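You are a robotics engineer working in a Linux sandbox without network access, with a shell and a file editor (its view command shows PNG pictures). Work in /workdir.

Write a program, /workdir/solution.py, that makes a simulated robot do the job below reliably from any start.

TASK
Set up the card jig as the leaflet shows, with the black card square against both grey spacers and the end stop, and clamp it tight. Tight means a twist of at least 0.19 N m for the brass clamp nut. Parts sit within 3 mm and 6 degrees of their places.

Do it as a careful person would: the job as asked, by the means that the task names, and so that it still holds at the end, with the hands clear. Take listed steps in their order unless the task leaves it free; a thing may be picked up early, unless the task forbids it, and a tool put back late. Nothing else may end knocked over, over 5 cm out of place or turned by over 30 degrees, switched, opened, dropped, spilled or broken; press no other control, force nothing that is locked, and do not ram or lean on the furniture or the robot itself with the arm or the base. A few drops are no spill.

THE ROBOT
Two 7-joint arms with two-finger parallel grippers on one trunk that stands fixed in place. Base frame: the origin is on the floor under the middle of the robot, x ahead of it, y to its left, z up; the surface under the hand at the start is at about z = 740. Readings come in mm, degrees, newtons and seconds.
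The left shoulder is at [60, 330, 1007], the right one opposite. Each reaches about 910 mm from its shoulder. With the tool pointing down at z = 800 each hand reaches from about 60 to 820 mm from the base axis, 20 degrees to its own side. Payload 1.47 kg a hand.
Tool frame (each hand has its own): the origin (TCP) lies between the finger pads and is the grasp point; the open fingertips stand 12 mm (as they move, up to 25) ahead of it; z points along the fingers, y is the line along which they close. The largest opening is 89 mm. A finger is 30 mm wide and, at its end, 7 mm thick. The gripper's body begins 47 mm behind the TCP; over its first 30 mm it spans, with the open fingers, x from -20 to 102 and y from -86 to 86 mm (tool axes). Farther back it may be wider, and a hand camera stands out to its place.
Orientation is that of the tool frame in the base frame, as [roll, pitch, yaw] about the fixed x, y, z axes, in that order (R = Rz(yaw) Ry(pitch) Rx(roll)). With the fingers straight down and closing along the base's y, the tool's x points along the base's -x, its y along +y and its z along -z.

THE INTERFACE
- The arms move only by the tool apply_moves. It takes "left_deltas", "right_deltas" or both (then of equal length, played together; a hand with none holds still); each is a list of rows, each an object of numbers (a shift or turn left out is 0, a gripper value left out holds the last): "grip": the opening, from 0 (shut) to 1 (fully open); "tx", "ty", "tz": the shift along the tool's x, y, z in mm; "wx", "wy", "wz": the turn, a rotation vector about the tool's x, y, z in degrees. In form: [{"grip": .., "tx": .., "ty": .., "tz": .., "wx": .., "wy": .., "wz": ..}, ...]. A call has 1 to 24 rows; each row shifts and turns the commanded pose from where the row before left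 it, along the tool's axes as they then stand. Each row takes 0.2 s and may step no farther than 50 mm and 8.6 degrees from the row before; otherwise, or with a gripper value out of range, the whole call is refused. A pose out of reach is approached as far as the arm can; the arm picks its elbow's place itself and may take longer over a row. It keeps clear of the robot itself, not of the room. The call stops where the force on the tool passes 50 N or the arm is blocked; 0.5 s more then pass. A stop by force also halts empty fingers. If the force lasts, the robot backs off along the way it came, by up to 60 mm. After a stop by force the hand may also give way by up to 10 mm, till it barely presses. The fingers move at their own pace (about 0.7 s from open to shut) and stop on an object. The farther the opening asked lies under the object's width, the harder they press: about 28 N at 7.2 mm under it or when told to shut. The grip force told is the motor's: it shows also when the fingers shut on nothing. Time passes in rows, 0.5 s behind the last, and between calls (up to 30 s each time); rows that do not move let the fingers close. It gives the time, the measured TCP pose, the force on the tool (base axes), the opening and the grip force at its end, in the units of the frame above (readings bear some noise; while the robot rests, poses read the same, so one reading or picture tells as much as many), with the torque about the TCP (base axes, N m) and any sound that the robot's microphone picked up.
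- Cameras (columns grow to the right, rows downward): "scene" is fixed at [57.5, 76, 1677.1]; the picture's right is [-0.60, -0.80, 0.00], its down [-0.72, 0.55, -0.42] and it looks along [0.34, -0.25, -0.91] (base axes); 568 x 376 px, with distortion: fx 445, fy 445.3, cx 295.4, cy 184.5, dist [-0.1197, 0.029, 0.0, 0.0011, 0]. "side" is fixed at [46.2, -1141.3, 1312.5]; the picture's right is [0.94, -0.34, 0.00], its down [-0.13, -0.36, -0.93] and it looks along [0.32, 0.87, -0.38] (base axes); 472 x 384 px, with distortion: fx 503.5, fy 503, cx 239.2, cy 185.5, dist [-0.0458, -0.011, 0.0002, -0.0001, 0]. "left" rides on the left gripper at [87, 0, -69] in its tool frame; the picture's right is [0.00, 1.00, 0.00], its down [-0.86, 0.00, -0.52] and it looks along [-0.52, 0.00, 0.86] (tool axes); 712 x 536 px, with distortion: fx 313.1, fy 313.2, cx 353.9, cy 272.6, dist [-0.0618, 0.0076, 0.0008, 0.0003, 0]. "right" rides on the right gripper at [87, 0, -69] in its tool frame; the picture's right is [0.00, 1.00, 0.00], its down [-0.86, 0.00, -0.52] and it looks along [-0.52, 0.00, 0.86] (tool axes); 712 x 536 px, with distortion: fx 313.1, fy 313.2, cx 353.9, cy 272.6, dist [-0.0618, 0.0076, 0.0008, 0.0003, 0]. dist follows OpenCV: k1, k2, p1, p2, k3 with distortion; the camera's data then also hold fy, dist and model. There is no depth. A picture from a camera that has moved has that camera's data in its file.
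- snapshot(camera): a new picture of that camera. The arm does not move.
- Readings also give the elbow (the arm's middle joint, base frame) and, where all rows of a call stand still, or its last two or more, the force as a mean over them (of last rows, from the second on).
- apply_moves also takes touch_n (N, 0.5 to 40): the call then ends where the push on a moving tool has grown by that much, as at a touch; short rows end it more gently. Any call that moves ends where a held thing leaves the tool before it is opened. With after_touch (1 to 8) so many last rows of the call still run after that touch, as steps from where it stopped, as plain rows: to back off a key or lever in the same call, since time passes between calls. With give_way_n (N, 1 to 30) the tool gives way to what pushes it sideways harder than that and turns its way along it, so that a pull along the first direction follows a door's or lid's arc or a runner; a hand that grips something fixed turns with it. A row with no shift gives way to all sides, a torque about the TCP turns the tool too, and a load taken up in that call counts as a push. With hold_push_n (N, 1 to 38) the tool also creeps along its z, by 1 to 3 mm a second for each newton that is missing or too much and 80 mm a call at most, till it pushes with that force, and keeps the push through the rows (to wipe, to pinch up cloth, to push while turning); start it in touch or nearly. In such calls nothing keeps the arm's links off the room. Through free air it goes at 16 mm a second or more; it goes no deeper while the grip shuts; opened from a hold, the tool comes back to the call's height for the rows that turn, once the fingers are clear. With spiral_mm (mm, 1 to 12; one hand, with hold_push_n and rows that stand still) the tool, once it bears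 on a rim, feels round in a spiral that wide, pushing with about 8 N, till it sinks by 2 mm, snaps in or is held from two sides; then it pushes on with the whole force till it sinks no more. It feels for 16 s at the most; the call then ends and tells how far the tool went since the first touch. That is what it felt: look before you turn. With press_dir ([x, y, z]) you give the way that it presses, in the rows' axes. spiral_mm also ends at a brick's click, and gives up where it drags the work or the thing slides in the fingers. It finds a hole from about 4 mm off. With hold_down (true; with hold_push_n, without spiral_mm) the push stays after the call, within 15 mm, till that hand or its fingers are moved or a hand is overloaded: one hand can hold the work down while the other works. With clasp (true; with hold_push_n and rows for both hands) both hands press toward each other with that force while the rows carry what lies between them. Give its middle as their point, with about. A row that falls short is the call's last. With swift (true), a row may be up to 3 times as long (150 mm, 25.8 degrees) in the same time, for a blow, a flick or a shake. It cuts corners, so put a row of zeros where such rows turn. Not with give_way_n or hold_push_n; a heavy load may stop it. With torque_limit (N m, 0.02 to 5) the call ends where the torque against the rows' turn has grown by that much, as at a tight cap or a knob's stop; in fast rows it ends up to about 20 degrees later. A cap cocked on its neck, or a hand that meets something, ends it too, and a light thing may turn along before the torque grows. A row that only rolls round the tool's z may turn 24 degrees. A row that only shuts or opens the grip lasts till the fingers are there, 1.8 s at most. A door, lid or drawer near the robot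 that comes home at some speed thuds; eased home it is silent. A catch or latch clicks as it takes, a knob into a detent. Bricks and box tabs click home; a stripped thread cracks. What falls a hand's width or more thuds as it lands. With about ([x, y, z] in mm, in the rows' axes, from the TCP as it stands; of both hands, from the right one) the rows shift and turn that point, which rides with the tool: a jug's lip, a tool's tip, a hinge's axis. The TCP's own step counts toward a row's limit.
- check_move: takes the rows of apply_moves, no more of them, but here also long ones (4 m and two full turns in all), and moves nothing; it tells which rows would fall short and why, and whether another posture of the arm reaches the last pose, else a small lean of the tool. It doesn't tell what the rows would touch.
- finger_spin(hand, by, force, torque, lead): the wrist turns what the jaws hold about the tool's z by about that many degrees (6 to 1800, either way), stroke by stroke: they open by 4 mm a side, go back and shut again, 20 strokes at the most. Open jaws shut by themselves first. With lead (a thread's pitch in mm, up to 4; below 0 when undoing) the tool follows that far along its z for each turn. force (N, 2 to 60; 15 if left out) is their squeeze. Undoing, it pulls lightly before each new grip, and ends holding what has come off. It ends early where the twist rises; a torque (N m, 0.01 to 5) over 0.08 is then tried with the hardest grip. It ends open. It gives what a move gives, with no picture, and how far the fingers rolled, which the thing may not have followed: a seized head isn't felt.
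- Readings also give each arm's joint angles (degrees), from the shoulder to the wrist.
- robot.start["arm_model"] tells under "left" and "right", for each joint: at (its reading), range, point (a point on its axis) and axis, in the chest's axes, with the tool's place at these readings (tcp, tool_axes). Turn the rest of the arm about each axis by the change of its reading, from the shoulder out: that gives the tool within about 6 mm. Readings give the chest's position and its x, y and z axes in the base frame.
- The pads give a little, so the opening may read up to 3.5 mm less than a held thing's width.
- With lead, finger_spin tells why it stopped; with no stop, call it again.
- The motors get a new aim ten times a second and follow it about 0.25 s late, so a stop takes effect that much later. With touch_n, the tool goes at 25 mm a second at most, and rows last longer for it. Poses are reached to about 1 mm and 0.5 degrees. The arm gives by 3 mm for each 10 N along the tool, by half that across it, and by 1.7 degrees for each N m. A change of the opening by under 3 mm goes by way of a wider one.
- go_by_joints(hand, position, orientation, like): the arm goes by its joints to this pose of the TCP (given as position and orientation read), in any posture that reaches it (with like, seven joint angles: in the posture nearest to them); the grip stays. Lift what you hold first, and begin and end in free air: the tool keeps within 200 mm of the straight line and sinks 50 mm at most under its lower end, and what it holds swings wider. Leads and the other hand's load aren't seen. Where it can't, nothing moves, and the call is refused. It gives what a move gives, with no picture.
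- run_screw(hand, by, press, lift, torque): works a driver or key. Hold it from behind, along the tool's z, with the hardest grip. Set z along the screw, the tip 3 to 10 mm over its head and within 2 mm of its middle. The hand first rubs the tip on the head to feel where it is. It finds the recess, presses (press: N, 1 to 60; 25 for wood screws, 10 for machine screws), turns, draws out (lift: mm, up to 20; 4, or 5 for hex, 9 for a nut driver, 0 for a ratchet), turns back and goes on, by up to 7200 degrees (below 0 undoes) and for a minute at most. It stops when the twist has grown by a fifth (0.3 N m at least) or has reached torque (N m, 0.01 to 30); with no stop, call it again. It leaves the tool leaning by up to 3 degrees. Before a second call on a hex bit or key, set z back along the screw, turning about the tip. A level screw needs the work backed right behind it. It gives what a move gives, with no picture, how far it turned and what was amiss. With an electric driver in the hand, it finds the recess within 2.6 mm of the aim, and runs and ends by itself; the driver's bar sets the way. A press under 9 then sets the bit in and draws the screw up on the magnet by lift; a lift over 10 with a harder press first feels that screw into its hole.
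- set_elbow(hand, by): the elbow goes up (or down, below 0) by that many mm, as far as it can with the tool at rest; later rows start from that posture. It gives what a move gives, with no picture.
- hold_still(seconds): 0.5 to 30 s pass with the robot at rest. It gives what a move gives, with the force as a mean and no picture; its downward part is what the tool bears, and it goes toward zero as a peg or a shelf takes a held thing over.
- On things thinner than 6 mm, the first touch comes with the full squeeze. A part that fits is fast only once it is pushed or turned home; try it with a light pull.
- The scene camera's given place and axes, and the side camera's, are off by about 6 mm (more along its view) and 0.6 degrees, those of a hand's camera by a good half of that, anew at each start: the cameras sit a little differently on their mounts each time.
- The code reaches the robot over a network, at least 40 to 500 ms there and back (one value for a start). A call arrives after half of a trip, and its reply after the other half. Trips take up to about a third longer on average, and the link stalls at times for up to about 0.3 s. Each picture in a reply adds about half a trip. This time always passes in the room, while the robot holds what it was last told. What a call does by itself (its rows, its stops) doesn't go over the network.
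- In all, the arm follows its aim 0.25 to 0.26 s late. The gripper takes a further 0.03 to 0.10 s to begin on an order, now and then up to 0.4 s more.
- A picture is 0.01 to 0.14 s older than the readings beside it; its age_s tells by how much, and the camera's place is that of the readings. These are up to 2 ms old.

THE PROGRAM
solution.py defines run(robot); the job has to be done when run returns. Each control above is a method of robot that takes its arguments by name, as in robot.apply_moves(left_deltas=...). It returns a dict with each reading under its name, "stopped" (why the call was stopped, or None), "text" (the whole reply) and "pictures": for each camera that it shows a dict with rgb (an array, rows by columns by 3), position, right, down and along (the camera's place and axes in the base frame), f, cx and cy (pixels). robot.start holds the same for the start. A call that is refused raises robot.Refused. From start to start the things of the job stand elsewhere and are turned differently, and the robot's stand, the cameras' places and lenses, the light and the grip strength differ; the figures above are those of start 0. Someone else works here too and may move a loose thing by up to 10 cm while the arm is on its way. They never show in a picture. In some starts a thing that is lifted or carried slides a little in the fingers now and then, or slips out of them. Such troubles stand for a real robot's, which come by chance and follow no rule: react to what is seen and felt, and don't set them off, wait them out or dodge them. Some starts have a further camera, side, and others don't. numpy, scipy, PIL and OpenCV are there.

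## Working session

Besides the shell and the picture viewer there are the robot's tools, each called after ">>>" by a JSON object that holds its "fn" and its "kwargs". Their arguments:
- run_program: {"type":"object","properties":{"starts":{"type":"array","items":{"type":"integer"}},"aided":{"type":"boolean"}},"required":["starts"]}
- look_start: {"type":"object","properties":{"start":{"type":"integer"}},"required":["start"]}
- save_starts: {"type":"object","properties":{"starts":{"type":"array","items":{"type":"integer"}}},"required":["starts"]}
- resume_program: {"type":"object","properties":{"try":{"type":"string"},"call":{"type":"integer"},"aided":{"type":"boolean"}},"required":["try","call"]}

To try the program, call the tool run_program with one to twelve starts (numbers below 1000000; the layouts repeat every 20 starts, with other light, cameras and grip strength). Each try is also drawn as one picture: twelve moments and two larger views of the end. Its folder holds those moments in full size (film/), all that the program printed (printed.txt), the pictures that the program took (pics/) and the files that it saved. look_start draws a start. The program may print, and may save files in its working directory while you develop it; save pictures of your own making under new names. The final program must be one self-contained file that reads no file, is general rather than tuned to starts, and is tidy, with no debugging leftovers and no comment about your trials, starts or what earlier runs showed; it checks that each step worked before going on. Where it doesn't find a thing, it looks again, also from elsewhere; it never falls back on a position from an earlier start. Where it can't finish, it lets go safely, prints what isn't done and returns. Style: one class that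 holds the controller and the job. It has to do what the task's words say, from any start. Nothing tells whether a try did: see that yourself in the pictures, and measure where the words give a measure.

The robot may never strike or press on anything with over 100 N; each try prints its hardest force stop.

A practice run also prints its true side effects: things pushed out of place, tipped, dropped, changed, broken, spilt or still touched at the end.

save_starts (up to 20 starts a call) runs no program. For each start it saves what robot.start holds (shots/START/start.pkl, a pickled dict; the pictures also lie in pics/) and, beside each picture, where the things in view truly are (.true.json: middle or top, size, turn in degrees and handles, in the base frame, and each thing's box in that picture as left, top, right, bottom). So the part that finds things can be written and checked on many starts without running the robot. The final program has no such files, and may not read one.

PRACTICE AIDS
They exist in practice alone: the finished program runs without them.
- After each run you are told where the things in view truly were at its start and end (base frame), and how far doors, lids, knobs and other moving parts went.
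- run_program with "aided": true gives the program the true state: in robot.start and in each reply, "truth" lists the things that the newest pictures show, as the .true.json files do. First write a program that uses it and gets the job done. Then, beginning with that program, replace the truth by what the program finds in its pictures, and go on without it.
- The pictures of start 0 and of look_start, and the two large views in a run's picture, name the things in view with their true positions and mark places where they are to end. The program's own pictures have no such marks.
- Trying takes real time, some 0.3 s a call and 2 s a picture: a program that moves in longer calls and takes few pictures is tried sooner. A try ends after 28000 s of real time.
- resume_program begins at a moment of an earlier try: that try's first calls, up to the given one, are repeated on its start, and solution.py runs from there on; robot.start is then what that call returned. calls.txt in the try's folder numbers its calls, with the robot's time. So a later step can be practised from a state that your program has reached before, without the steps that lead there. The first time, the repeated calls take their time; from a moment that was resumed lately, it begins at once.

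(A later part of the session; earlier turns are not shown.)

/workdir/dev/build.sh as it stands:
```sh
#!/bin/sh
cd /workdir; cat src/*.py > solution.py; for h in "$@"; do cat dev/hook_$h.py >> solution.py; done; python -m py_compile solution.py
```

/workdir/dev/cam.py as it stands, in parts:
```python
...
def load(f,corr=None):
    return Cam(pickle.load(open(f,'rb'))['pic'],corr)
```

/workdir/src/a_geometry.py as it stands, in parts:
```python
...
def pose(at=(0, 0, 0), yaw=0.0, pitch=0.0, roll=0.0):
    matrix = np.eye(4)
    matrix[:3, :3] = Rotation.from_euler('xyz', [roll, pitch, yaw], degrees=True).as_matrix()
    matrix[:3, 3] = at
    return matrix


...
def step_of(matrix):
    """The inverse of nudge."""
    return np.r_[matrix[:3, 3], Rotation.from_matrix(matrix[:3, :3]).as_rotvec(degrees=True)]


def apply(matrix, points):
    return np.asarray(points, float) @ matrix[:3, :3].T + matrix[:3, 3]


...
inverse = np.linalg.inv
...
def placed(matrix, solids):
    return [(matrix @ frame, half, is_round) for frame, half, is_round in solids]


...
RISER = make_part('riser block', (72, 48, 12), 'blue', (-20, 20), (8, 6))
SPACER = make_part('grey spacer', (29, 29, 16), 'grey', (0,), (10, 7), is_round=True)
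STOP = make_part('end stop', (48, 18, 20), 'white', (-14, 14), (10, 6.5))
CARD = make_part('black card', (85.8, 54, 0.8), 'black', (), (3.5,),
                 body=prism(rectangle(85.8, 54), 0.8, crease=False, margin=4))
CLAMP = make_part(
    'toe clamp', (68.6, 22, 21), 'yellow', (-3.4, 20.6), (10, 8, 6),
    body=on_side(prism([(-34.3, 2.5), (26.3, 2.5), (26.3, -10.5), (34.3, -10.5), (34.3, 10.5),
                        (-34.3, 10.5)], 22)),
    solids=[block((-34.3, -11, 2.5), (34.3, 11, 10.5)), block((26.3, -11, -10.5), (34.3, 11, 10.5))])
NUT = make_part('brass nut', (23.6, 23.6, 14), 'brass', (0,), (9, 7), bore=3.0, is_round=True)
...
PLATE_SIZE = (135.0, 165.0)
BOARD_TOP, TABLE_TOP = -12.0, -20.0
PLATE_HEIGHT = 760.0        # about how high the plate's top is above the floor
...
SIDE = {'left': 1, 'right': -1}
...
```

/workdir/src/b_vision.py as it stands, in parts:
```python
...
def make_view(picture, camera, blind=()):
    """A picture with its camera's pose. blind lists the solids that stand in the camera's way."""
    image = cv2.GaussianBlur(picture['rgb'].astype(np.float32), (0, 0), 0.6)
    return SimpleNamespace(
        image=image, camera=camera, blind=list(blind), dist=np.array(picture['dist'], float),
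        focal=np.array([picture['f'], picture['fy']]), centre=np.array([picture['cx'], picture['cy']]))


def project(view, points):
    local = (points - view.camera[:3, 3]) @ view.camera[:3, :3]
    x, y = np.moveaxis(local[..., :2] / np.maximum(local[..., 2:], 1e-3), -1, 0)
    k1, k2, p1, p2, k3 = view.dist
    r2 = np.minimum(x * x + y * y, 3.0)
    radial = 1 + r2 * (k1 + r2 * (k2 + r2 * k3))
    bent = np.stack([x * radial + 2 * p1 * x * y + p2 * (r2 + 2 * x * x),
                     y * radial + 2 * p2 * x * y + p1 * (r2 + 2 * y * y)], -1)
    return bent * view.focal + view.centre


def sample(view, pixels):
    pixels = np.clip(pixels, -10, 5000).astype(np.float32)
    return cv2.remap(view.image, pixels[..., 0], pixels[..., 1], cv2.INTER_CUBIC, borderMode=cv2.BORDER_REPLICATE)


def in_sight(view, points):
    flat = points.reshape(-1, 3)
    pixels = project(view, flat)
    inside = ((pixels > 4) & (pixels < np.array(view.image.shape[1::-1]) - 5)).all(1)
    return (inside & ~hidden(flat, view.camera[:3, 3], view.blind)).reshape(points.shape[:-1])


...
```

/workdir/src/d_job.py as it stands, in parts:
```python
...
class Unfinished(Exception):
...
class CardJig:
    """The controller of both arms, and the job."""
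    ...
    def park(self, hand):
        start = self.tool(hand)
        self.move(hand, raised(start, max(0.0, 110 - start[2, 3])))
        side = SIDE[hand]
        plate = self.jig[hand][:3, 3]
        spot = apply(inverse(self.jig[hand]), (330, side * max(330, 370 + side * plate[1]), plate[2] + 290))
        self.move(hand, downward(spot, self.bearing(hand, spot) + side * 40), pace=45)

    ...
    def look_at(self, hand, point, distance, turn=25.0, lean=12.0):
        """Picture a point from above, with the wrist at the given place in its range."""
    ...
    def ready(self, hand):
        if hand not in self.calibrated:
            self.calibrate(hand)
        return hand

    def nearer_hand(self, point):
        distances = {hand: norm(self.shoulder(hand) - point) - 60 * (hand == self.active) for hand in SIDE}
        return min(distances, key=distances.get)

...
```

```bash
cd /workdir; cat src/d_job.py; cat dev/hook_log.py dev/hook_aid.py
```

```text
# ---------------------------------------------------------------------------------- the job

class Unfinished(Exception):
    pass


class CardJig:
    """The controller of both arms, and the job."""

    def __init__(self, robot):
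        self.robot = robot
        self.state = robot.start
        self.jig = {}                                           # the plate's pose, as each arm reads it
        self.mount = {hand: CAMERA_MOUNT for hand in SIDE}
        self.calibrated = set()
        self.active = None                                      # the hand that is over the bench
        self.leaflet = []
        self.loose = []                                         # (part, pose) as last seen
        self.seated = []

    # ------------------------------------------------------------------ moving

    def tool(self, hand):
        roll, pitch, yaw = self.state[hand + '_orientation']
        return inverse(self.jig[hand]) @ pose(self.state[hand + '_position'], yaw, pitch, roll)

    def opening(self, hand):
        return self.state[hand + '_width']

    def shoulder(self, hand):
        return apply(inverse(self.jig[hand]), (60, 330 * SIDE[hand], 1007))

    def bearing(self, hand, point):
        x, y, _ = point - self.shoulder(hand)
        return np.degrees(np.arctan2(y, x))

    def wrist_turn(self, hand, tool):
        """Where the last joint stands in its range of one turn. At both ends of that range the
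        camera points at the arm's own shoulder; the elbow can make up for some 25 degrees more."""
        return SIDE[hand] * (heading(tool) - self.bearing(hand, tool[:3, 3])) % 360

    def stretch(self, hand, tool):
        """The distance from shoulder to wrist; the straight arm spans 649 mm."""
        wrist = apply(tool, (0, 0, -247)) - self.shoulder(hand)
        along = wrist @ tool[:3, 2]
        return np.hypot(along, norm(wrist - along * tool[:3, 2]) - 76)

    def turn_toward(self, hand, start, goal):
        """The turn about the vertical from start to goal that the wrist can make."""
        joint = self.state[hand + '_joint angles'][6] + 180
        now = joint + wrap(self.wrist_turn(hand, start) - joint)
        ends = self.wrist_turn(hand, goal) + np.array([-360, 0, 360])
        end = min(ends[(ends > -20) & (ends < 380)], key=lambda value: abs(value - now))
        swing = wrap(self.bearing(hand, goal[:3, 3]) - self.bearing(hand, start[:3, 3]))
        return SIDE[hand] * (end - now) + swing

    def send(self, hand, rows, **options):
        """Play rows; False if the robot stopped them."""
        for first in range(0, len(rows), 24):
            self.state = self.robot.apply_moves(**{hand + '_deltas': rows[first:first + 24]}, **options)
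            if self.state['stopped']:
                return False
        return True

    def move(self, hand, goal, opening=None, pace=35.0, **options):
        """Go straight to a pose, by pace mm a row; False if the robot stopped on the way."""
        start = self.tool(hand)
        turn = self.turn_toward(hand, start, goal)
        shift = goal[:3, 3] - start[:3, 3]
        swing = step_of(inverse(start) @ pose(yaw=-turn) @ goal)[3:]
        count = int(max(norm(shift) / pace, (abs(turn) + norm(swing)) / 8.0)) + 1
        rows, last = [], start
        for share in np.arange(1, count + 1) / count:
            here = pose(yaw=share * turn) @ start @ nudge(np.r_[0, 0, 0, share * swing])
            here[:3, 3] = start[:3, 3] + share * shift
            rows.append(dict(zip(('tx', 'ty', 'tz', 'wx', 'wy', 'wz'), step_of(inverse(last) @ here).tolist())))
            last = here
        if opening is not None:
            rows[0]['grip'] = min(1.0, float(opening) / FULL_OPENING)
        return self.send(hand, rows, **options)

    def shift(self, hand, by, **options):
        return self.move(hand, pose(by) @ self.tool(hand), **options)

    def settle(self, hand, goal, within=0.5):
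        """Correct what a move has left of sideways error."""
        for _ in range(5):
            error = goal[:3, 3] - self.tool(hand)[:3, 3]
            if norm(error[:2]) < within and abs(error[2]) < 1.5:
                return
            self.shift(hand, 0.7 * error)

    def grip(self, hand, opening):
        self.send(hand, [{'grip': float(np.clip(opening / FULL_OPENING, 0, 1))}])

    def travel(self, hand, goal, opening=None, height=85.0, pace=35.0):
        """Go to a pose over the things on the bench; False if the robot stopped on the way."""
        self.take_over(hand)
        start = self.tool(hand)
        if abs(self.turn_toward(hand, start, goal)) > 100 and max(start[0, 3], goal[0, 3]) > 40:
            height += 40            # the camera may swing past the leaflet, which leans back
        ways = [raised(way, max(0.0, height - way[2, 3])) for way in (start, goal)]
        if start[2, 3] < height - 3 and not self.move(hand, ways[0], pace=pace):
            return False
        if not self.move(hand, ways[1], opening, pace):
            return False
        return goal[2, 3] >= height or self.move(hand, goal, pace=min(pace, 15.0), touch_n=8)

    def park(self, hand):
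        start = self.tool(hand)
        self.move(hand, raised(start, max(0.0, 110 - start[2, 3])))
        side = SIDE[hand]
        plate = self.jig[hand][:3, 3]
        spot = apply(inverse(self.jig[hand]), (330, side * max(330, 370 + side * plate[1]), plate[2] + 290))
        self.move(hand, downward(spot, self.bearing(hand, spot) + side * 40), pace=45)

    def take_over(self, hand):
        """Clear the bench for this hand."""
        if self.active != hand:
            self.park('left' if hand == 'right' else 'right')
            self.active = hand

    # ------------------------------------------------------------------ looking

    def look(self, hand):
        picture = self.robot.snapshot(camera=hand)['pictures'][hand]
        tool = self.tool(hand)
        return make_view(picture, tool @ self.mount[hand], placed(tool, hand_solids(self.opening(hand))))

    def look_at(self, hand, point, distance, turn=25.0, lean=12.0):
        """Picture a point from above, with the wrist at the given place in its range."""
        point = np.array(point, float)
        bearing = self.bearing(hand, point)
        sight = np.array([-np.sin(np.radians(22)), 0, np.cos(np.radians(22))])
        about = downward((0, 0, 0), bearing + SIDE[hand] * turn, lean) @ pose(-CAMERA_MOUNT[:3, 3] - distance * sight)
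        for toward_shoulder in range(0, 45, 4):
            goal = pose(point, bearing) @ pose(pitch=-toward_shoulder) @ pose(yaw=-bearing) @ about
            if self.stretch(hand, goal) < 625:
                break
        self.travel(hand, goal, FULL_OPENING)
        self.state = self.robot.hold_still(seconds=0.5)
        return self.look(hand)

    def calibrate(self, hand):
        """Measure the plate and the camera's mount with this hand, and the leaflet if not yet known."""
        for _ in range(2):
            views = [self.look_at(hand, (x, 0, 0), distance, turn, lean) for x, distance, turn, lean in (
                (30, 270, 30, 15), (0, 170, 35, -8), (0, 175, 100, 5), (0, 200, 160, 25))]
            correction, plate, support = calibrate(views, np.eye(4))
            if support > 0.8:
                break
        else:
            raise Unfinished('the plate could not be measured')
        self.mount[hand] = self.mount[hand] @ correction
        self.jig[hand] = self.jig[hand] @ plate
        for view in views:
            view.camera = inverse(plate) @ view.camera @ correction
            view.blind = placed(inverse(plate), view.blind)
        for other in set(SIDE) - self.calibrated:
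            self.jig[other] = self.jig[hand]
        self.calibrated.add(hand)
        if not self.leaflet:
            frame, agreement = find_leaflet(views[0], views[1])
            if agreement < 0.7:
                frame = leaflet_frame(135, 30, 0)
            self.leaflet = placed(frame, [block((-4, -215, -10), (200, 210, 320))])
        self.scan(views[0])

    def ready(self, hand):
        if hand not in self.calibrated:
            self.calibrate(hand)
        return hand

    def nearer_hand(self, point):
        distances = {hand: norm(self.shoulder(hand) - point) - 60 * (hand == self.active) for hand in SIDE}
        return min(distances, key=distances.get)

    def wanted(self):
        """The kinds of parts that are still to be fitted."""
        return list({step.part.name: step.part for step in STEPS[len(self.seated):]}.values())

    def scan(self, view):
        """Bring the list of loose parts up to date with a view; gives those that it shows."""
        found = [(part, matrix) for part in self.wanted() for matrix in self.spot(part, view)]
        self.loose = found + [
            (part, matrix) for part, matrix in self.loose
            if not in_sight(view, apply(matrix, np.c_[rectangle(*part.size[:2] + 10), np.zeros(4)])).all()
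            and not any(part is other and norm(matrix[:3, 3] - place[:3, 3]) < 20 for other, place in found)]
        return found

    def locate(self, part):
        """Find a loose part of this kind in a fresh close view. Gives its pose and that view."""
        posts = [(25, -20), (70, 290), (0, -140), (0, 140), (110, 420), (110, 150), (110, -100), (-70, 0)]
        for _ in range(len(posts) + 6):
            known = [matrix for other, matrix in self.loose if other is part]
            if known:
                point = min((matrix[:3, 3] for matrix in known), key=norm)
                view = self.look_at(self.ready(self.nearer_hand(point)), point, 185)
                close = [matrix for other, matrix in self.scan(view)
                         if other is part and norm(matrix[:2, 3] - point[:2]) < 60]
                if close:
                    return min(close, key=lambda matrix: norm(matrix[:3, 3] - point)), view
            elif posts:
                point = np.array([*posts.pop(0), BOARD_TOP])
                self.scan(self.look_at(self.ready(self.nearer_hand(point)), point, 280))
        raise Unfinished(f'the {part.name} was not found')

    # ------------------------------------------------------------------ planning a hold

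    def obstacles(self, matrix=None):
        """All known solids but the loose part at the given pose."""
        things = self.seated + [(part, place) for part, place in self.loose
                                if matrix is None or norm(place[:3, 3] - matrix[:3, 3]) > 8]
        return FIXTURES + self.leaflet + [solid for part, place in things for solid in placed(place, part.solids)]

    def effort(self, hand, tool, points, solids):
        """How awkward a pose is for the hand; 100 or more if it is out of reach or touches something."""
        stretch, gap = self.stretch(hand, tool), clearance(apply(tool, points), solids)
        cost = 0.5 * max(0.0, stretch - 615) + 100 * (stretch > 642)
        cost += 3 * max(0.0, 4 - gap) + 100 * (gap < 1)
        cost += 0.15 * max(0.0, abs(self.wrist_turn(hand, tool) - 180) - 165)
        return cost + 2 * (1 - np.cos(np.radians(heading(tool))))

    def holds(self, part):
        """The ways to hold an upright part: its pose in the tool frame, its width between the pads,
        and what speaks against that hold."""
        length, width, height = part.size
        turns = range(0, 360, 15) if part.is_round else (0, 180, 90, 270) if part in (RISER, STOP) else (0, 180)
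        for turn, (rank, depth), lean in product(turns, enumerate(part.depths), (0, -8, 8, -16, 16)):
            across = width if part.is_round or turn % 180 == 0 else length
            for aside in (0, -9, 9) if across < length and part is not CARD else (0,):
                tool = pose(yaw=turn) @ downward((aside, 0, height / 2 - depth), 0, lean)
                tool = tool @ pose((0, 0, -fingertip(across)))
                yield inverse(tool), across, 4 * rank + 0.7 * abs(lean) + 0.5 * abs(aside) + 3 * (across > width)

    def plan(self, part, matrix, target):
        """The easiest way to take the part from matrix and to put it at target."""
        here, there = self.obstacles(matrix), self.obstacles(matrix)
        turns = range(0, 360, 15) if part.is_round else (0, 180) if part.symmetric else (0,)
        takes = []
        for held, across, cost in self.holds(part):
            for hand, room in product(SIDE, (7, 3.5)):
                tool = matrix @ inverse(held)
                if self.stretch(hand, tool) < 660:
                    points = hand_points(across, min(across + 2 * room, FULL_OPENING))
                    total = cost + 3 * (room < 7) + (hand != self.active) + self.effort(hand, tool, points, here)
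                    takes.append((total, hand, held, across, room))
        best = SimpleNamespace(cost=np.inf)
        for total, hand, held, across, room in sorted(takes, key=lambda take: take[0]):
            if total >= best.cost:
                break
            points = hand_points(across, across + 5)
            for turn in turns:
                seat = target @ pose(yaw=turn)
                cost = total + self.effort(hand, seat @ inverse(held), points, there)
                if cost < best.cost:
                    best = SimpleNamespace(cost=cost, hand=hand, held=held, across=across, room=room, seat=seat)
        return best

    # ------------------------------------------------------------------ taking and fitting a part

    def holding(self, plan):
        return plan.across - 5 < self.opening(plan.hand) < plan.across + 3

    def take(self, part, matrix, far_view, plan):
        """Look once more from just above, then grip the part and lift it; False if that failed."""
        hand = self.ready(plan.hand)
        self.travel(hand, matrix @ inverse(plan.held) @ pose((0, 0, -32)), plan.across + 2 * plan.room)
        view = self.look(hand)
        matrix, _ = fit_part(part, matrix, [far_view, view], (5, 5, 4, 4, 4, 5))
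        matrix, support = rested(part, matrix, [view])
        self.note('last look', part.name, step_of(matrix), support)
        if support < 0.6:
            return False
        tool = matrix @ inverse(plan.held)
        above = tool @ pose((0, 0, -14))
        self.move(hand, above, pace=8, touch_n=6)
        self.settle(hand, above, 0.8)
        if self.move(hand, tool, pace=3, touch_n=5):
            plan.held = inverse(self.tool(hand)) @ matrix
            plan.held[1, 3] = 0
            self.grip(hand, 0)
            if self.holding(plan):
                self.loose = [(other, place) for other, place in self.loose if norm(place[:3, 3] - matrix[:3, 3]) > 8]
                self.draw_clear(hand, part, matrix)
                return True
            self.grip(hand, plan.across + 2 * plan.room)
        self.shift(hand, (0, 0, 40), pace=15)
        return False

    def draw_clear(self, hand, part, matrix):
        """Slide a gripped part out from under the card's overhang, so that lifting it leaves the card."""
        for other, card in self.loose:
            if other is CARD and part is not CARD:
                outline = apply(inverse(card) @ matrix, part.edges[:, :3])
                under = outline[(np.abs(outline[:, :2]) < CARD.size[:2] / 2 + 3).all(1) & (outline[:, 2] < 3)]
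                if len(under):
                    depths = CARD.size[:2] / 2 + 6 - np.abs(under[:, :2]).min(0)
                    axis = depths.argmin()
                    away = card[:3, axis] * np.sign(under[:, axis].mean())
                    self.shift(hand, (*(away[:2] * depths[axis]), 0.5), pace=3, touch_n=15)

    def measure_hold(self, part, plan):
        """See how the part sits in the fingers; False if it is not seen there."""
        view = self.look(plan.hand)
        tool = self.tool(plan.hand)
        matrix, support = fit_part(part, tool @ plan.held, [view], (3, 1, 0.7, 0.3, 1.5, 0.3), axes=tool)
        self.note('in hand', part.name, step_of(inverse(tool) @ matrix @ inverse(plan.held)), support)
        if support < 0.6:
            return False
        plan.held = inverse(tool) @ matrix
        return True

    def fit_on_pins(self, step, plan):
        hand = plan.hand
        goal = plan.seat @ inverse(plan.held)
        self.travel(hand, raised(goal, step.rise + 9), height=goal[2, 3] + 44, pace=22)
        self.measure_hold(step.part, plan)
        goal = plan.seat @ inverse(plan.held)
        self.move(hand, raised(goal, step.rise + 5), pace=3)
        self.move(hand, raised(goal, step.rise + 2), pace=3)
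        self.settle(hand, raised(goal, step.rise + 2), 0.4)
        self.note('above', self.tool(hand)[:3, 3] - goal[:3, 3])
        self.shift(hand, (0, 0, goal[2, 3] - self.tool(hand)[2, 3] - 2), pace=1.5, touch_n=5)
        self.note('down', self.tool(hand)[:3, 3] - goal[:3, 3])
        return goal

    def let_go(self, plan):
        self.grip(plan.hand, plan.across + 5)
        self.shift(plan.hand, (0, 0, 35), pace=10)

    def check(self, step, hand, seat):
        view = self.look(hand)
        matrix, support = fit_part(step.part, seat, [view], (4, 4, 0.5, 0.5, 0.5, 4))
        self.note('check', step.part.name, step_of(inverse(seat) @ matrix), matrix[:3, 3] - step.seat[:3, 3], support)

    def do_step(self, step):
        part = step.part
        target = pose((-1.5, -5.5, 3.3)) @ step.seat if part is CARD else step.seat
        for _ in range(4):
            matrix, view = self.locate(part)
            plan = self.plan(part, matrix, target)
            self.note('plan', part.name, plan.hand, plan.cost, plan.across, plan.room, step_of(plan.held),
                      heading(matrix @ inverse(plan.held)), heading(plan.seat @ inverse(plan.held)))
            if self.take(part, matrix, view, plan):
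                break
        else:
            raise Unfinished('no')
        hand = plan.hand
        if part is CARD:
            goal = plan.seat @ inverse(plan.held)
            self.travel(hand, raised(goal, 12), height=goal[2, 3] + 30, pace=22)
            self.measure_hold(part, plan)
            goal = plan.seat @ inverse(plan.held)
            self.move(hand, raised(goal, 5), pace=3)
            self.settle(hand, raised(goal, 5), 0.4)
            self.shift(hand, (0, 0, -8), pace=1, touch_n=2.5)
            self.note('down', self.tool(hand)[:3, 3] - goal[:3, 3])
            self.grip(hand, plan.across + 4)
            self.shift(hand, (0, 0, 14), pace=5)
            self.grip(hand, FULL_OPENING)
            self.check(step, hand, pose((0, 0, -3.3)) @ plan.seat)
            yaw = heading(goal)
            start = downward((-3.5, -27.5 + 44.4, 8 + fingertip(89)), 180 * round(yaw / 180))
            self.move(hand, raised(start, 14)); self.settle(hand, raised(start, 14))
            self.move(hand, start, pace=2, touch_n=4)
            self.note('start push', self.tool(hand)[:3, 3] - start[:3, 3])
            self.shift(hand, (0, 12, 0), pace=0.8, touch_n=3)
            self.note('pushed', self.tool(hand)[:3, 3] - start[:3, 3])
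            self.check(step, hand, plan.seat @ pose((0, 0, -3.3)) if 0 else step.seat)
            self.shift(hand, (5, 0, 0), pace=1)
            self.note('dragged', self.tool(hand)[:3, 3] - start[:3, 3])
            self.shift(hand, (0, -5, 0), pace=1)
            self.shift(hand, (0, 0, 35), pace=10)
            self.check(step, hand, step.seat)
        elif part is NUT:
            self.fit_on_pins(step, plan)
            for _ in range(5):
                self.state = self.robot.finger_spin(hand=hand, by=1800, lead=1.0, torque=0.28)
                self.note('spin', self.tool(hand)[:3, 3], {k: v for k, v in self.state.items() if not k.startswith(('left', 'right', 'chest', 'truth', 'text'))})
                self.look(hand)
                if self.state['stopped']:
                    break
            self.shift(hand, (0, 0, 35), pace=10)
            self.check(step, hand, step.seat)
        else:
            self.fit_on_pins(step, plan)
            self.let_go(plan)
            self.check(step, hand, plan.seat)
        self.seated.append((part, step.seat))

    def run(self):
        self.find_plate()
        self.ready('right')
        for step in STEPS:
            self.do_step(step)
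        self.park(self.active)


def run(robot):
    CardJig(robot).run()

# ---- dev logging
import pickle as _pk
np.set_printoptions(suppress=True, precision=2, linewidth=200)
def _note(self, *a):
    h = self.active or 'right'
    print(f"[{self.state['time_s']:.0f}]", *[round(float(x), 2) if isinstance(x, (float, np.floating)) else x for x in a],
          '| F', self.state[h + '_contact_force'], 'w', self.state[h + '_width'])
CardJig.note = _note
_LOG = []; _TRUTH = []
class _Spy:
    def __init__(s, r): s._r = r; s.n = 0; s.start = r.start; s.Refused = r.Refused; s.truth = r.start.get('truth')
    def __getattr__(s, k):
        f = getattr(s._r, k)
        def g(**kw):
            r = f(**kw); s.n += 1
            if k == 'snapshot': s.truth = r.get('truth'); s.pic = r['pictures'][kw['camera']]
            else:
                extra = {a: b for a, b in r.items() if not a.startswith(('left', 'right', 'chest', 'truth', 'text', 'time', 'pictures')) and b}
                extra.update({a: b for a, b in r.items() if 'short' in a})
                if extra: print(f'   call {s.n} {k}', extra)
            return r
        return g
_look = CardJig.look
def _look2(self, hand):
    v = _look(self, hand)
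    import inspect
    _LOG.append(dict(hand=hand, call=self.robot.n, by=[f.function for f in inspect.stack()[1:4]], pic=self.robot.pic, truth=self.robot.truth, tool=self.tool(hand), jig=self.jig[hand].copy(),
                     mount=self.mount[hand].copy(), w=self.opening(hand), cal=hand in self.calibrated, nseated=len(self.seated)))
    return v
CardJig.look = _look2
def run(robot):
    job = CardJig(_Spy(robot))
    try: job.run()
    finally: _pk.dump(dict(log=_LOG, jig=job.jig, mount=job.mount, leaflet=job.leaflet), open('log.pkl', 'wb'))

_PN = {'end stop': STOP, 'toe clamp': CLAMP, 'brass clamp nut': NUT, 'riser block': RISER, 'metal card': CARD, 'grey spacer': SPACER}
def _true_pose(part, t):
    if part is CLAMP: return pose(t['centre'], t['yaw'], -t['tilt'] if t['tilt'] < 45 else 0, 90 if t['tilt'] > 45 else 0)
    return pose(t['centre'], t['yaw'] + (90 if part in (RISER, CARD) else 0))
def _spot(self, part, view):
    out = []
    for t in self.robot.truth:
        if _PN.get(t['name']) is part and t['centre'][2] > 744:
            g = inverse(self.jig[self.active]) @ _true_pose(part, t)
            if not in_sight(view, g[None, :3, 3]).all() or any(p is part and norm(g[:3, 3] - s[:3, 3]) < 8 for p, s in self.seated): continue
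            m, s = fit_part(part, g, [view], (2, 2, 1, 8, 8, 3))
            out.append(rested(part, m, [view])[0])
    return out
CardJig.spot = _spot
def _find_plate(self):
    card = [t for t in self.robot.truth if t['name'] == 'metal card' and t['centre'][2] > 750][0]['centre']
    self.jig = {h: pose((card[0] - 41, card[1] - 146, 760)) for h in SIDE}
CardJig.find_plate = _find_plate
```

View /workdir/start0/pics/000_right.png

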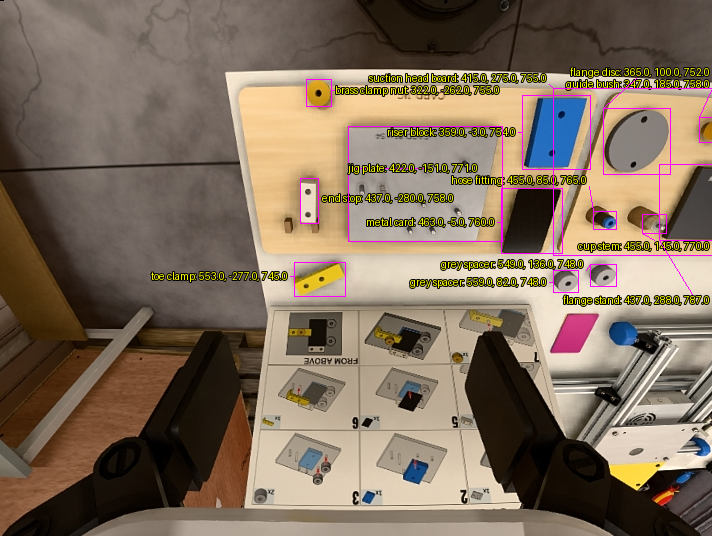

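```bash
cd /workdir; cat dev/v.py; cat dev/t10.py; cat dev/tab.py; ls shots/0 shots/0/pics; python -c "
import json;d=json.load(open('shots/12/pics/'+[f for f in __import__('os').listdir('shots/12/pics') if 'scene' in f and 'true' in f][0]));
for t in (d if isinstance(d,list) else d.get('things',d)): print(t)
"; nproc; free -g
```

```text
import pickle,sys,cv2,numpy as np
# v.py out scale cols files...
out,sc,cols=sys.argv[1],float(sys.argv[2]),int(sys.argv[3])
ims=[]
for f in sys.argv[4:]:
    im=pickle.load(open(f,'rb'))['pic']['rgb'][:,:,::-1] if f.endswith('pkl') else cv2.imread(f)
    im=cv2.resize(np.ascontiguousarray(im[::-1,::-1]),None,fx=sc,fy=sc,interpolation=cv2.INTER_CUBIC if sc>1 else cv2.INTER_AREA)
    cv2.putText(im,f.split('/')[-1],(5,20),0,0.6,(0,0,255),2); ims.append(im)
while len(ims)%cols: ims.append(ims[0]*0)
cv2.imwrite(out,np.vstack([np.hstack(ims[i:i+cols]) for i in range(0,len(ims),cols)]))
import sys,pickle,time; 
exec(open('../src/a_geometry.py').read()); exec(open('../src/b_vision.py').read())
np.set_printoptions(suppress=True,precision=2,linewidth=150)
PN={'end stop':STOP,'toe clamp':CLAMP,'brass clamp nut':NUT,'riser block':RISER,'metal card':CARD}
for run in sys.argv[1:]:
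  D=pickle.load(open(run+'/data.pkl','rb')); P0=D['P']
  for hand in ('right','left'):
    def mk(e,mount=CAMERA_MOUNT,jig=np.eye(4)):
        r=e['read']; o=r[hand+'_orientation']; T=inverse(jig)@pose(r[hand+'_position'],o[2],o[1],o[0])
        return make_view(e['pic'],T@mount,placed(T,hand_solids(r[hand+'_width'])))
    E={e['name']:e for e in D['log'] if e['hand']==hand}
    t=time.time()
    m,jig,s=calibrate([mk(E[f'cal{i}']) for i in range(5)],pose((P0[0]+4,P0[1]-5,760),2))
    print(run[-7:],hand,step_of(m),step_of(jig)-[*P0,760,0,0,0],round(s,2),round(time.time()-t,2))
    M=CAMERA_MOUNT@m
    t=time.time(); L,a=find_leaflet(mk(E['wide'],M,jig),mk(E['cal1'],M,jig)); print('  leaflet',step_of(L),a,round(time.time()-t,2))
    for n in E:
        if n.startswith('top '):
            k=n[4:]; part=PN.get(k,SPACER); tr=D['T'][k]
            g=inverse(jig)@pose(tr['centre'],tr['yaw']+(90 if part in(RISER,CARD) else 0),-tr['tilt'] if tr['tilt']<45 else 0,0 if tr['tilt']<45 else -90)
            if part is CLAMP and tr['tilt']>45: g=g@pose(roll=180)
            V=[mk(E[n],M,jig),mk(E['hover '+k],M,jig)]
            t=time.time()
            for vs in (V,V[:1],V[1:]):
                T,s=fit_part(part,g,vs,[10,10,5,5,5,10]); print('  ',k,len(vs),step_of(T@inverse(g))[3:],T[:3,3]-g[:3,3],'z',T[2,3].round(2),round(s,2),round(time.time()-t,2))
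import pickle, json, glob
for s in range(20):
    d=pickle.load(open(f'shots/{s}/start.pkl','rb'))
    T={}
    for f in glob.glob(f'shots/{s}/pics/*.true.json'):
        for t in json.load(open(f))['things']:
            T[(t['name'],tuple(t['centre']))]=t
    print('== start',s,list(d['pictures']),d['left_position'],d['right_position'],d['chest position'],d['chest axes'][0])
    for k,t in sorted(T.items()):
        if t['name'] in ('jig plate','riser block','end stop','grey spacer','metal card','toe clamp','brass clamp nut') or s<0:
            print('   ',t['name'],t['centre'],t['size'],t['yaw'],t['tilt'],t['foot_top_z'])
    print('    other:',[ (t['name'],t['centre'][:2]) for k,t in sorted(T.items()) if t['name'] not in ('jig plate','riser block','end stop','grey spacer','metal card','toe clamp','brass clamp nut')])
shots/0:
pics
start.pkl

shots/0/pics:
000_left.json
000_left.png
000_left.true.json
000_right.json
000_right.png
000_right.true.json
000_scene.json
000_scene.png
000_scene.true.json
000_side.json
000_side.png
000_side.true.json
{'name': 'riser block', 'centre': [486.0, 48.0, 754.0], 'size': [48.0, 72.0, 12.0], 'yaw': -18.0, 'tilt': 0, 'foot_top_z': [748.0, 760.0], 'box': [274, 206, 306, 229]}
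{'name': 'end stop', 'centre': [488.0, -227.0, 758.0], 'size': [48.0, 18.0, 20.0], 'yaw': 135.0, 'tilt': 0, 'foot_top_z': [748.0, 768.0], 'box': [395, 178, 411, 200]}
{'name': 'grey spacer', 'centre': [710.0, 192.0, 748.0], 'size': [29.0, 28.0, 16.0], 'yaw': -14.0, 'tilt': 0, 'foot_top_z': [740.0, 756.0], 'box': [204, 141, 217, 154]}
{'name': 'grey spacer', 'centre': [702.0, 142.0, 748.0], 'size': [29.0, 28.0, 16.0], 'yaw': -10.0, 'tilt': 0, 'foot_top_z': [740.0, 756.0], 'box': [225, 139, 237, 152]}
{'name': 'metal card', 'centre': [613.0, 45.0, 760.0], 'size': [54.0, 86.0, 1.0], 'yaw': -90.0, 'tilt': 0, 'foot_top_z': [760.0, 761.0], 'box': [263, 148, 294, 185]}
{'name': 'toe clamp', 'centre': [710.0, -269.0, 751.0], 'size': [69.0, 22.0, 21.0], 'yaw': -125.0, 'tilt': 90, 'foot_top_z': [740.0, 762.0], 'box': [374, 101, 403, 117]}
{'name': 'brass clamp nut', 'centre': [701.0, -56.0, 747.0], 'size': [24.0, 23.0, 14.0], 'yaw': -179.0, 'tilt': 0, 'foot_top_z': [740.0, 754.0], 'box': [304, 122, 314, 133]}
{'name': 'guide bush', 'centre': [497.0, 235.0, 758.0], 'size': [23.0, 22.0, 20.0], 'yaw': -90.0, 'tilt': 0, 'foot_top_z': [748.0, 768.0], 'box': [202, 227, 213, 237]}
{'name': 'suction cup', 'centre': [497.0, 295.0, 759.0], 'size': [25.0, 25.0, 22.0], 'yaw': -90.0, 'tilt': 0, 'foot_top_z': [748.0, 770.0], 'box': [180, 234, 187, 243]}
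{'name': 'flange disc', 'centre': [515.0, 150.0, 752.0], 'size': [68.0, 68.0, 8.0], 'yaw': -80.0, 'tilt': 0, 'foot_top_z': [748.0, 756.0], 'box': [229, 202, 259, 232]}
{'name': 'cup stem', 'centre': [605.0, 195.0, 770.0], 'size': [16.0, 18.0, 43.0], 'yaw': -90.0, 'tilt': 0, 'foot_top_z': [749.0, 792.0]}
{'name': 'hose fitting', 'centre': [605.0, 135.0, 765.0], 'size': [16.0, 16.0, 29.0], 'yaw': -90.0, 'tilt': 0, 'foot_top_z': [751.0, 780.0], 'box': [237, 173, 245, 182]}
{'name': 'steel flange nut', 'centre': [497.0, 355.0, 755.0], 'size': [24.0, 23.0, 14.0], 'yaw': -90.0, 'tilt': 0, 'foot_top_z': [748.0, 762.0]}
{'name': 'suction head board', 'centre': [565.0, 325.0, 755.0], 'size': [440.0, 200.0, 30.0], 'yaw': -90.0, 'tilt': 0, 'foot_top_z': [740.0, 770.0], 'box': [74, 157, 267, 281]}
{'name': 'flange stand', 'centre': [587.0, 338.0, 787.0], 'size': [190.0, 96.0, 78.0], 'yaw': -90.0, 'tilt': 0, 'foot_top_z': [748.0, 826.0]}
{'name': 'steel flange nut', 'centre': [497.0, 415.0, 755.0], 'size': [24.0, 23.0, 14.0], 'yaw': -90.0, 'tilt': 0, 'foot_top_z': [748.0, 762.0], 'box': [125, 247, 137, 257]}
2
               total        used        free      shared  buff/cache   available
Mem:               3           0           3           0           0           3
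Swap:              0           0           0
```

```bash
cd /workdir; cat > src/c_detect.py <<'EOF'

# ---------------------------------------------------------------------------------- finding things

def fixed_view(picture):
    """A view in the base frame, from the camera's place as the robot gives it."""
    camera = pose(picture['position'])
    camera[:3, :3] = np.array([picture['right'], picture['down'], picture['along']]).T
    return make_view(picture, camera)


def ground_grid(low, high, z, pitch):
    """Points on a level plane; rows go along y and columns along x."""
    x, y = np.meshgrid(np.arange(low[0], high[0], pitch), np.arange(low[1], high[1], pitch))
    return np.dstack([x, y, np.full_like(x, z)])


def spot_plate(view):
    """Look for the grey plate on the wooden board. Gives a score up to 1 and the plate's pose."""
    grid = ground_grid((150, -550), (900, 450), PLATE_HEIGHT, 3.0)
    image = sample(view, project(view, grid))
    warmth = ((image[..., 0] - image[..., 2]) / (image.sum(-1) + 60)).astype(np.float32)
    seen = in_sight(view, grid).astype(np.float32)
    patch = ground_grid((-126, -126), (127, 127), 0, 3.0)
    best = 0.0, np.eye(4)
    for yaw in range(-40, 41, 4):
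        out = (np.abs(apply(pose(yaw=-yaw), patch)[..., :2]) - np.array(PLATE_SIZE) / 2).max(-1)
        inner, rim = (out < -2).astype(np.float32), ((out > 2) & (out < 14)).astype(np.float32)
        means, spread, share = [], 0.0, 1.0
        for mask in (inner, rim):
            count = np.maximum(cv2.filter2D(seen, -1, mask, borderType=cv2.BORDER_CONSTANT), 1)
            mean, square = (cv2.filter2D(seen * warmth ** power, -1, mask, borderType=cv2.BORDER_CONSTANT) / count
                            for power in (1, 2))
            means.append(mean)
            spread = spread + np.maximum(square - mean ** 2, 0)
            share = np.minimum(share, count / mask.sum())
        step = np.maximum(means[1] - means[0], 0)
        score = step ** 2 / (step ** 2 + 2 * spread + 0.002) * (share > 0.85)
        top = np.unravel_index(score.argmax(), score.shape)
        if score[top] > best[0]:
            best = score[top], pose(grid[top], yaw)
    return best
EOF
cat > dev/t11.py <<'EOF'
import sys,pickle,time,json,glob
for f in ('a_geometry','b_vision','c_detect'): exec(open(f'/workdir/src/{f}.py').read())
np.set_printoptions(suppress=True,precision=1,linewidth=150)
for s in range(20):
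    d=pickle.load(open(f'/workdir/shots/{s}/start.pkl','rb'))
    T=[t for f in glob.glob(f'/workdir/shots/{s}/pics/*.true.json') for t in json.load(open(f))['things'] if t['name']=='metal card'][0]['centre']
    P=np.array([T[0]-41,T[1]-146])
    out=[]
    t=time.time()
    for c in ('right','left','scene'):
        sc,m=spot_plate(fixed_view(d['pictures'][c]))
        out.append(f"{c} {sc:.2f} {m[:2,3]-P} {step_of(m)[5]:.0f}".ljust(36))
    print(s,P,*out,round(time.time()-t,1))
EOF
python dev/t11.py
```

```text
0 [ 422. -151.] right 0.87 [-2.  0.] 0               left 0.72 [ 7. 15.] 0                scene 0.87 [-2.  3.] 0               2.5
1 [ 522. -101.] right 0.90 [0. 1.] 0                 left 0.87 [ 0. -5.] 0                scene 0.87 [6. 7.] 0                 2.3
2 [373. -52.] right 0.87 [-1.  3.] 0               left 0.86 [2. 6.] 0                  scene 0.87 [ -7. -12.] 0             2.3
3 [372. -51.] right 0.50 [6. 2.] 0                 left 0.85 [-3. -1.] 0                scene 0.88 [ 3. 11.] 0               2.4
4 [ 372. -151.] right 0.84 [0. 0.] 0                 left 0.86 [-3.  3.] 0                scene 0.88 [-3.  3.] 0               2.4
5 [422.  -1.] right 0.87 [1. 0.] 0                 left 0.49 [1. 3.] 4                  scene 0.87 [ 1. 15.] 0               2.4
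6 [522.  -1.] right 0.86 [-6. -6.] 0               left 0.84 [ 0. -3.] 0                scene 0.87 [ 6. -6.] 0               2.6
7 [ 472. -151.] right 0.87 [2. 6.] 0                 left 0.86 [-4. -3.] 0                scene 0.86 [-1. 12.] 0               2.4
8 [ 372. -101.] right 0.88 [0. 1.] 0                 left 0.63 [9. 4.] 0                  scene 0.87 [9. 4.] 0                 2.6
9 [ 372. -101.] right 0.15 [ 201. -353.] 0           left 0.86 [6. 1.] 0                  scene 0.87 [12. 19.] 0               2.4
10 [472. -51.] right 0.86 [-1. -7.] 0               left 0.29 [  8. 407.] -40            scene 0.85 [14. 11.] 0               2.6
11 [422.  -1.] right 0.69 [-5. -3.] 4               left 0.18 [148.  39.] 0              scene 0.83 [-11.   9.] 0             2.4
12 [ 572. -101.] right 0.85 [-5.  1.] 0               left 0.82 [ 1. -2.] 0                scene 0.87 [1. 7.] 0                 2.4
13 [ 422. -101.] right 0.87 [ 1. -2.] 0               left 0.76 [-2. 10.] 0                scene 0.87 [-2.  1.] 0               2.4
14 [ 472. -201.] right 0.87 [-1. -1.] 0               left 0.85 [-10.   2.] 0              scene 0.88 [-10.   8.] 0             2.5
15 [ 522. -101.] right 0.88 [-6.  1.] 0               left 0.46 [ 0. 28.] 0                scene 0.85 [-3. 13.] 0               2.5
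16 [ 472. -101.] right 0.81 [5. 4.] 0                 left 0.84 [-4.  1.] 0                scene 0.86 [-19.  16.] 0             2.4
17 [ 372. -201.] right 0.88 [-3. -4.] 0               left 0.21 [144.  20.] 0              scene 0.88 [0. 2.] 0                 2.4
18 [ 522. -151.] right 0.88 [0. 3.] 0                 left 0.85 [0. 0.] 0                  scene 0.87 [ 9. -3.] 0               2.3
19 [ 522. -151.] right 0.83 [3. 3.] 0                 left 0.84 [0. 0.] 0                  scene 0.85 [ 0. -6.] 0               2.3
```

```bash
cd /workdir; python - <<'EOF'
s=open('src/d_job.py').read()
s=s.replace('''    def calibrate(self, hand):
''','''    def find_plate(self):
        """Place the jig roughly, from the fixed camera or else from a hand's."""
        pictures = self.state['pictures']
        score, plate = max((spot_plate(fixed_view(pictures[name])) for name in ('scene', 'right', 'left')),
                           key=lambda result: result[0])
        for x, y in ((450, -100), (450, -350), (450, 150), (650, -100), (300, -100)):
            if score > 0.75:
                break
            self.jig = dict.fromkeys(SIDE, pose((x, y, PLATE_HEIGHT)))
            view = self.look_at(self.nearer_hand(np.zeros(3)), (0, 0, 0), 350)
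            score, plate = spot_plate(reframed(view, self.jig['right']))
        if score <= 0.75:
            raise Unfinished('the jig plate was not found')
        self.jig = dict.fromkeys(SIDE, plate)

    def calibrate(self, hand):
''')
s=s.replace('''            correction, plate, support = calibrate(views, np.eye(4))
''','''            score, plate = spot_plate(reframed(views[0], self.jig[hand]))
            correction, plate, support = calibrate(views, inverse(self.jig[hand]) @ plate if score > 0.6 else np.eye(4))
            self.note('calibrated', hand, score, step_of(correction), step_of(self.jig[hand] @ plate), support)
''')
s=s.replace('''        for view in views:
            view.camera = inverse(plate) @ view.camera @ correction
            view.blind = placed(inverse(plate), view.blind)
''','''        views = [reframed(view, inverse(plate)) for view in views]
        for view in views:
            view.camera = view.camera @ correction
''')
s=s.replace('''            if agreement < 0.7:
''','''            self.note('leaflet', step_of(frame), agreement)
            if agreement < 0.7:
''')
open('src/d_job.py','w').write(s)
s=open('src/b_vision.py').read()
s=s.replace('''def project(view, points):''','''def reframed(view, matrix):
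    """The same view in another frame, into which the matrix leads."""
    return SimpleNamespace(**{**vars(view), 'camera': matrix @ view.camera, 'blind': placed(matrix, view.blind)})


def project(view, points):''')
open('src/b_vision.py','w').write(s)
EOF
cat > dev/hook_survey.py <<'EOF'

_PN = {'end stop': STOP, 'toe clamp': CLAMP, 'brass clamp nut': NUT, 'riser block': RISER, 'metal card': CARD, 'grey spacer': SPACER}
CardJig.spot = lambda self, part, view: []
def _survey(self):
    self.find_plate()
    T = {}
    def keep():
        for t in self.robot.truth:
            if t['name'] in _PN and t['centre'][2] > 744: T[t['name'], tuple(t['centre'])] = t
    keep()
    self.ready('right'); keep()
    for p in [(0, -140), (110, -60)]:
        self.look_at('right', (*p, BOARD_TOP), 280); keep()
    for (n, c), t in list(T.items()):
        p = apply(inverse(self.jig['right']), c)
        if p[1] < 60: self.look_at('right', p + (4, -3, 0), 185)
    self.ready('left'); keep()
    for p in [(0, 140), (100, 300), (110, 420)]:
        self.look_at('left', (*p, BOARD_TOP), 280); keep()
    for (n, c), t in list(T.items()):
        p = apply(inverse(self.jig['left']), c)
        if p[1] >= 60: self.look_at('left', p + (4, -3, 0), 185)
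    self.park('left')
CardJig.run = _survey
EOF
sh dev/build.sh log survey
```

```text
(no output)
```

>>> {"fn": "run_program", "kwargs": {"starts": [20,32], "aided": true}}

```text
start 20: the program ran to its end; ended at 94 s after 70 calls; force stops 0; side effects: none; picture: runs/006_start20/film.png
truly, at the start (base frame, mm): riser block middle [359.0, -3.0, 754.0], turned -88.0 degrees; end stop middle [437.0, -280.0, 758.0], turned 176.0 degrees; grey spacer middle [549.0, 136.0, 748.0], turned 4.0 degrees; grey spacer middle [559.0, 82.0, 748.0], turned 3.0 degrees; metal card middle [463.0, -5.0, 760.0], turned -90.0 degrees; toe clamp middle [553.0, -277.0, 745.0], turned -69.0 degrees; brass clamp nut middle [322.0, -262.0, 755.0], turned 23.0 degrees; cup stem middle [455.0, 145.0, 770.0], turned -90.0 degrees; hose fitting middle [455.0, 85.0, 765.0], turned -90.0 degrees; guide bush middle [347.0, 185.0, 758.0], turned -90.0 degrees; flange disc middle [365.0, 100.0, 752.0], turned -80.0 degrees; suction cup middle [347.0, 245.0, 759.0], turned -90.0 degrees; flange stand middle [437.0, 288.0, 787.0], turned -90.0 degrees; suction head board middle [415.0, 275.0, 755.0], turned -90.0 degrees; steel flange nut middle [347.0, 305.0, 755.0], turned -90.0 degrees; steel flange nut middle [347.0, 365.0, 755.0], turned -90.0 degrees
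truly, at the end (base frame, mm): riser block middle [359.0, -3.0, 754.0], turned -88.0 degrees; end stop middle [437.0, -280.0, 758.0], turned 176.0 degrees; grey spacer middle [549.0, 136.0, 748.0], turned 4.0 degrees; grey spacer middle [559.0, 82.0, 748.0], turned 3.0 degrees; metal card middle [463.0, -5.0, 760.0], turned -90.0 degrees; toe clamp middle [553.0, -277.0, 745.0], turned -69.0 degrees; brass clamp nut middle [322.0, -262.0, 755.0], turned 23.0 degrees; steel flange nut middle [347.0, 305.0, 755.0], turned -90.0 degrees; steel flange nut middle [347.0, 365.0, 755.0], turned -90.0 degrees; suction cup middle [347.0, 245.0, 759.0], turned -90.0 degrees; flange stand middle [437.0, 288.0, 787.0], turned -90.0 degrees; suction arm middle [412.0, 453.0, 761.0], turned 0.0 degrees; suction head board middle [415.0, 275.0, 755.0], turned -90.0 degrees; guide bush middle [347.0, 185.0, 758.0], turned -90.0 degrees; cup stem middle [455.0, 145.0, 770.0], turned -90.0 degrees; flange disc middle [365.0, 100.0, 752.0], turned -80.0 degrees
[18] calibrated right 0.88 [-2.88  2.36 -0.75  0.28  0.39  0.02] [ 422.52 -150.5   760.1     0.      0.      0.44] 1.0 | F [0.4, -0.6, -0.3] w 88.6
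[18] leaflet [179.54   0.   -20.    -0.24  29.84   0.89] 0.97 | F [0.4, -0.6, -0.3] w 88.6
[61] calibrated left 0.88 [ 2.04  2.58 -4.22 -0.12 -0.06  0.52] [ 422.5  -150.36  760.99    0.      0.     -0.57] 1.0 | F [0.1, 0.6, -0.4] w 88.8

start 32: the program ran to its end; ended at 89 s after 66 calls; force stops 0; side effects: none; picture: runs/006_start32/film.png
truly, at the start (base frame, mm): riser block middle [486.0, 48.0, 754.0], turned -18.0 degrees; end stop middle [488.0, -227.0, 758.0], turned 135.0 degrees; grey spacer middle [710.0, 192.0, 748.0], turned -14.0 degrees; grey spacer middle [702.0, 142.0, 748.0], turned -10.0 degrees; metal card middle [613.0, 45.0, 760.0], turned -90.0 degrees; toe clamp middle [710.0, -269.0, 751.0], turned -125.0 degrees; brass clamp nut middle [701.0, -56.0, 747.0], turned -179.0 degrees; guide bush middle [497.0, 235.0, 758.0], turned -90.0 degrees; suction cup middle [497.0, 295.0, 759.0], turned -90.0 degrees; cup stem middle [605.0, 195.0, 770.0], turned -90.0 degrees; flange disc middle [515.0, 150.0, 752.0], turned -80.0 degrees; steel flange nut middle [497.0, 355.0, 755.0], turned -90.0 degrees; suction head board middle [565.0, 325.0, 755.0], turned -90.0 degrees; flange stand middle [587.0, 338.0, 787.0], turned -90.0 degrees; hose fitting middle [605.0, 135.0, 765.0], turned -90.0 degrees; steel flange nut middle [497.0, 415.0, 755.0], turned -90.0 degrees
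truly, at the end (base frame, mm): riser block middle [486.0, 48.0, 754.0], turned -18.0 degrees; end stop middle [488.0, -227.0, 758.0], turned 135.0 degrees; grey spacer middle [710.0, 192.0, 748.0], turned -14.0 degrees; grey spacer middle [702.0, 142.0, 748.0], turned -10.0 degrees; metal card middle [613.0, 45.0, 760.0], turned -90.0 degrees; toe clamp middle [710.0, -269.0, 751.0], turned -125.0 degrees; brass clamp nut middle [701.0, -56.0, 747.0], turned -179.0 degrees; suction cup middle [497.0, 295.0, 759.0], turned -90.0 degrees; steel flange nut middle [497.0, 355.0, 755.0], turned -90.0 degrees; steel flange nut middle [497.0, 415.0, 755.0], turned -90.0 degrees; guide bush middle [497.0, 235.0, 758.0], turned -90.0 degrees; flange stand middle [587.0, 338.0, 787.0], turned -90.0 degrees; suction head board middle [565.0, 325.0, 755.0], turned -90.0 degrees; flange disc middle [515.0, 150.0, 752.0], turned -80.0 degrees; suction arm middle [562.0, 503.0, 761.0], turned 0.0 degrees; cup stem middle [605.0, 195.0, 770.0], turned -90.0 degrees
truly, parts that move: amber laser shield slides from 0 (shut) to 165 (open) mm: 165 at the start, 165 to 165 on the way, 165 at the end
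[19] calibrated right 0.88 [ 1.54  0.56 -0.34  0.32  0.38  0.16] [ 572.59 -100.4   760.12    0.      0.     -0.25] 1.0 | F [-0.5, -0.2, 0.0] w 88.7
[19] leaflet [156.21   0.   -20.    -0.18  30.23   0.65] 0.98 | F [-0.5, -0.2, 0.0] w 88.7
[60] calibrated left 0.88 [ 1.2  -1.76 -2.38 -0.1  -0.07  0.01] [ 572.35 -100.15  761.9     0.      0.     -0.22] 1.0 | F [-0.3, 0.3, -0.4] w 88.8
```

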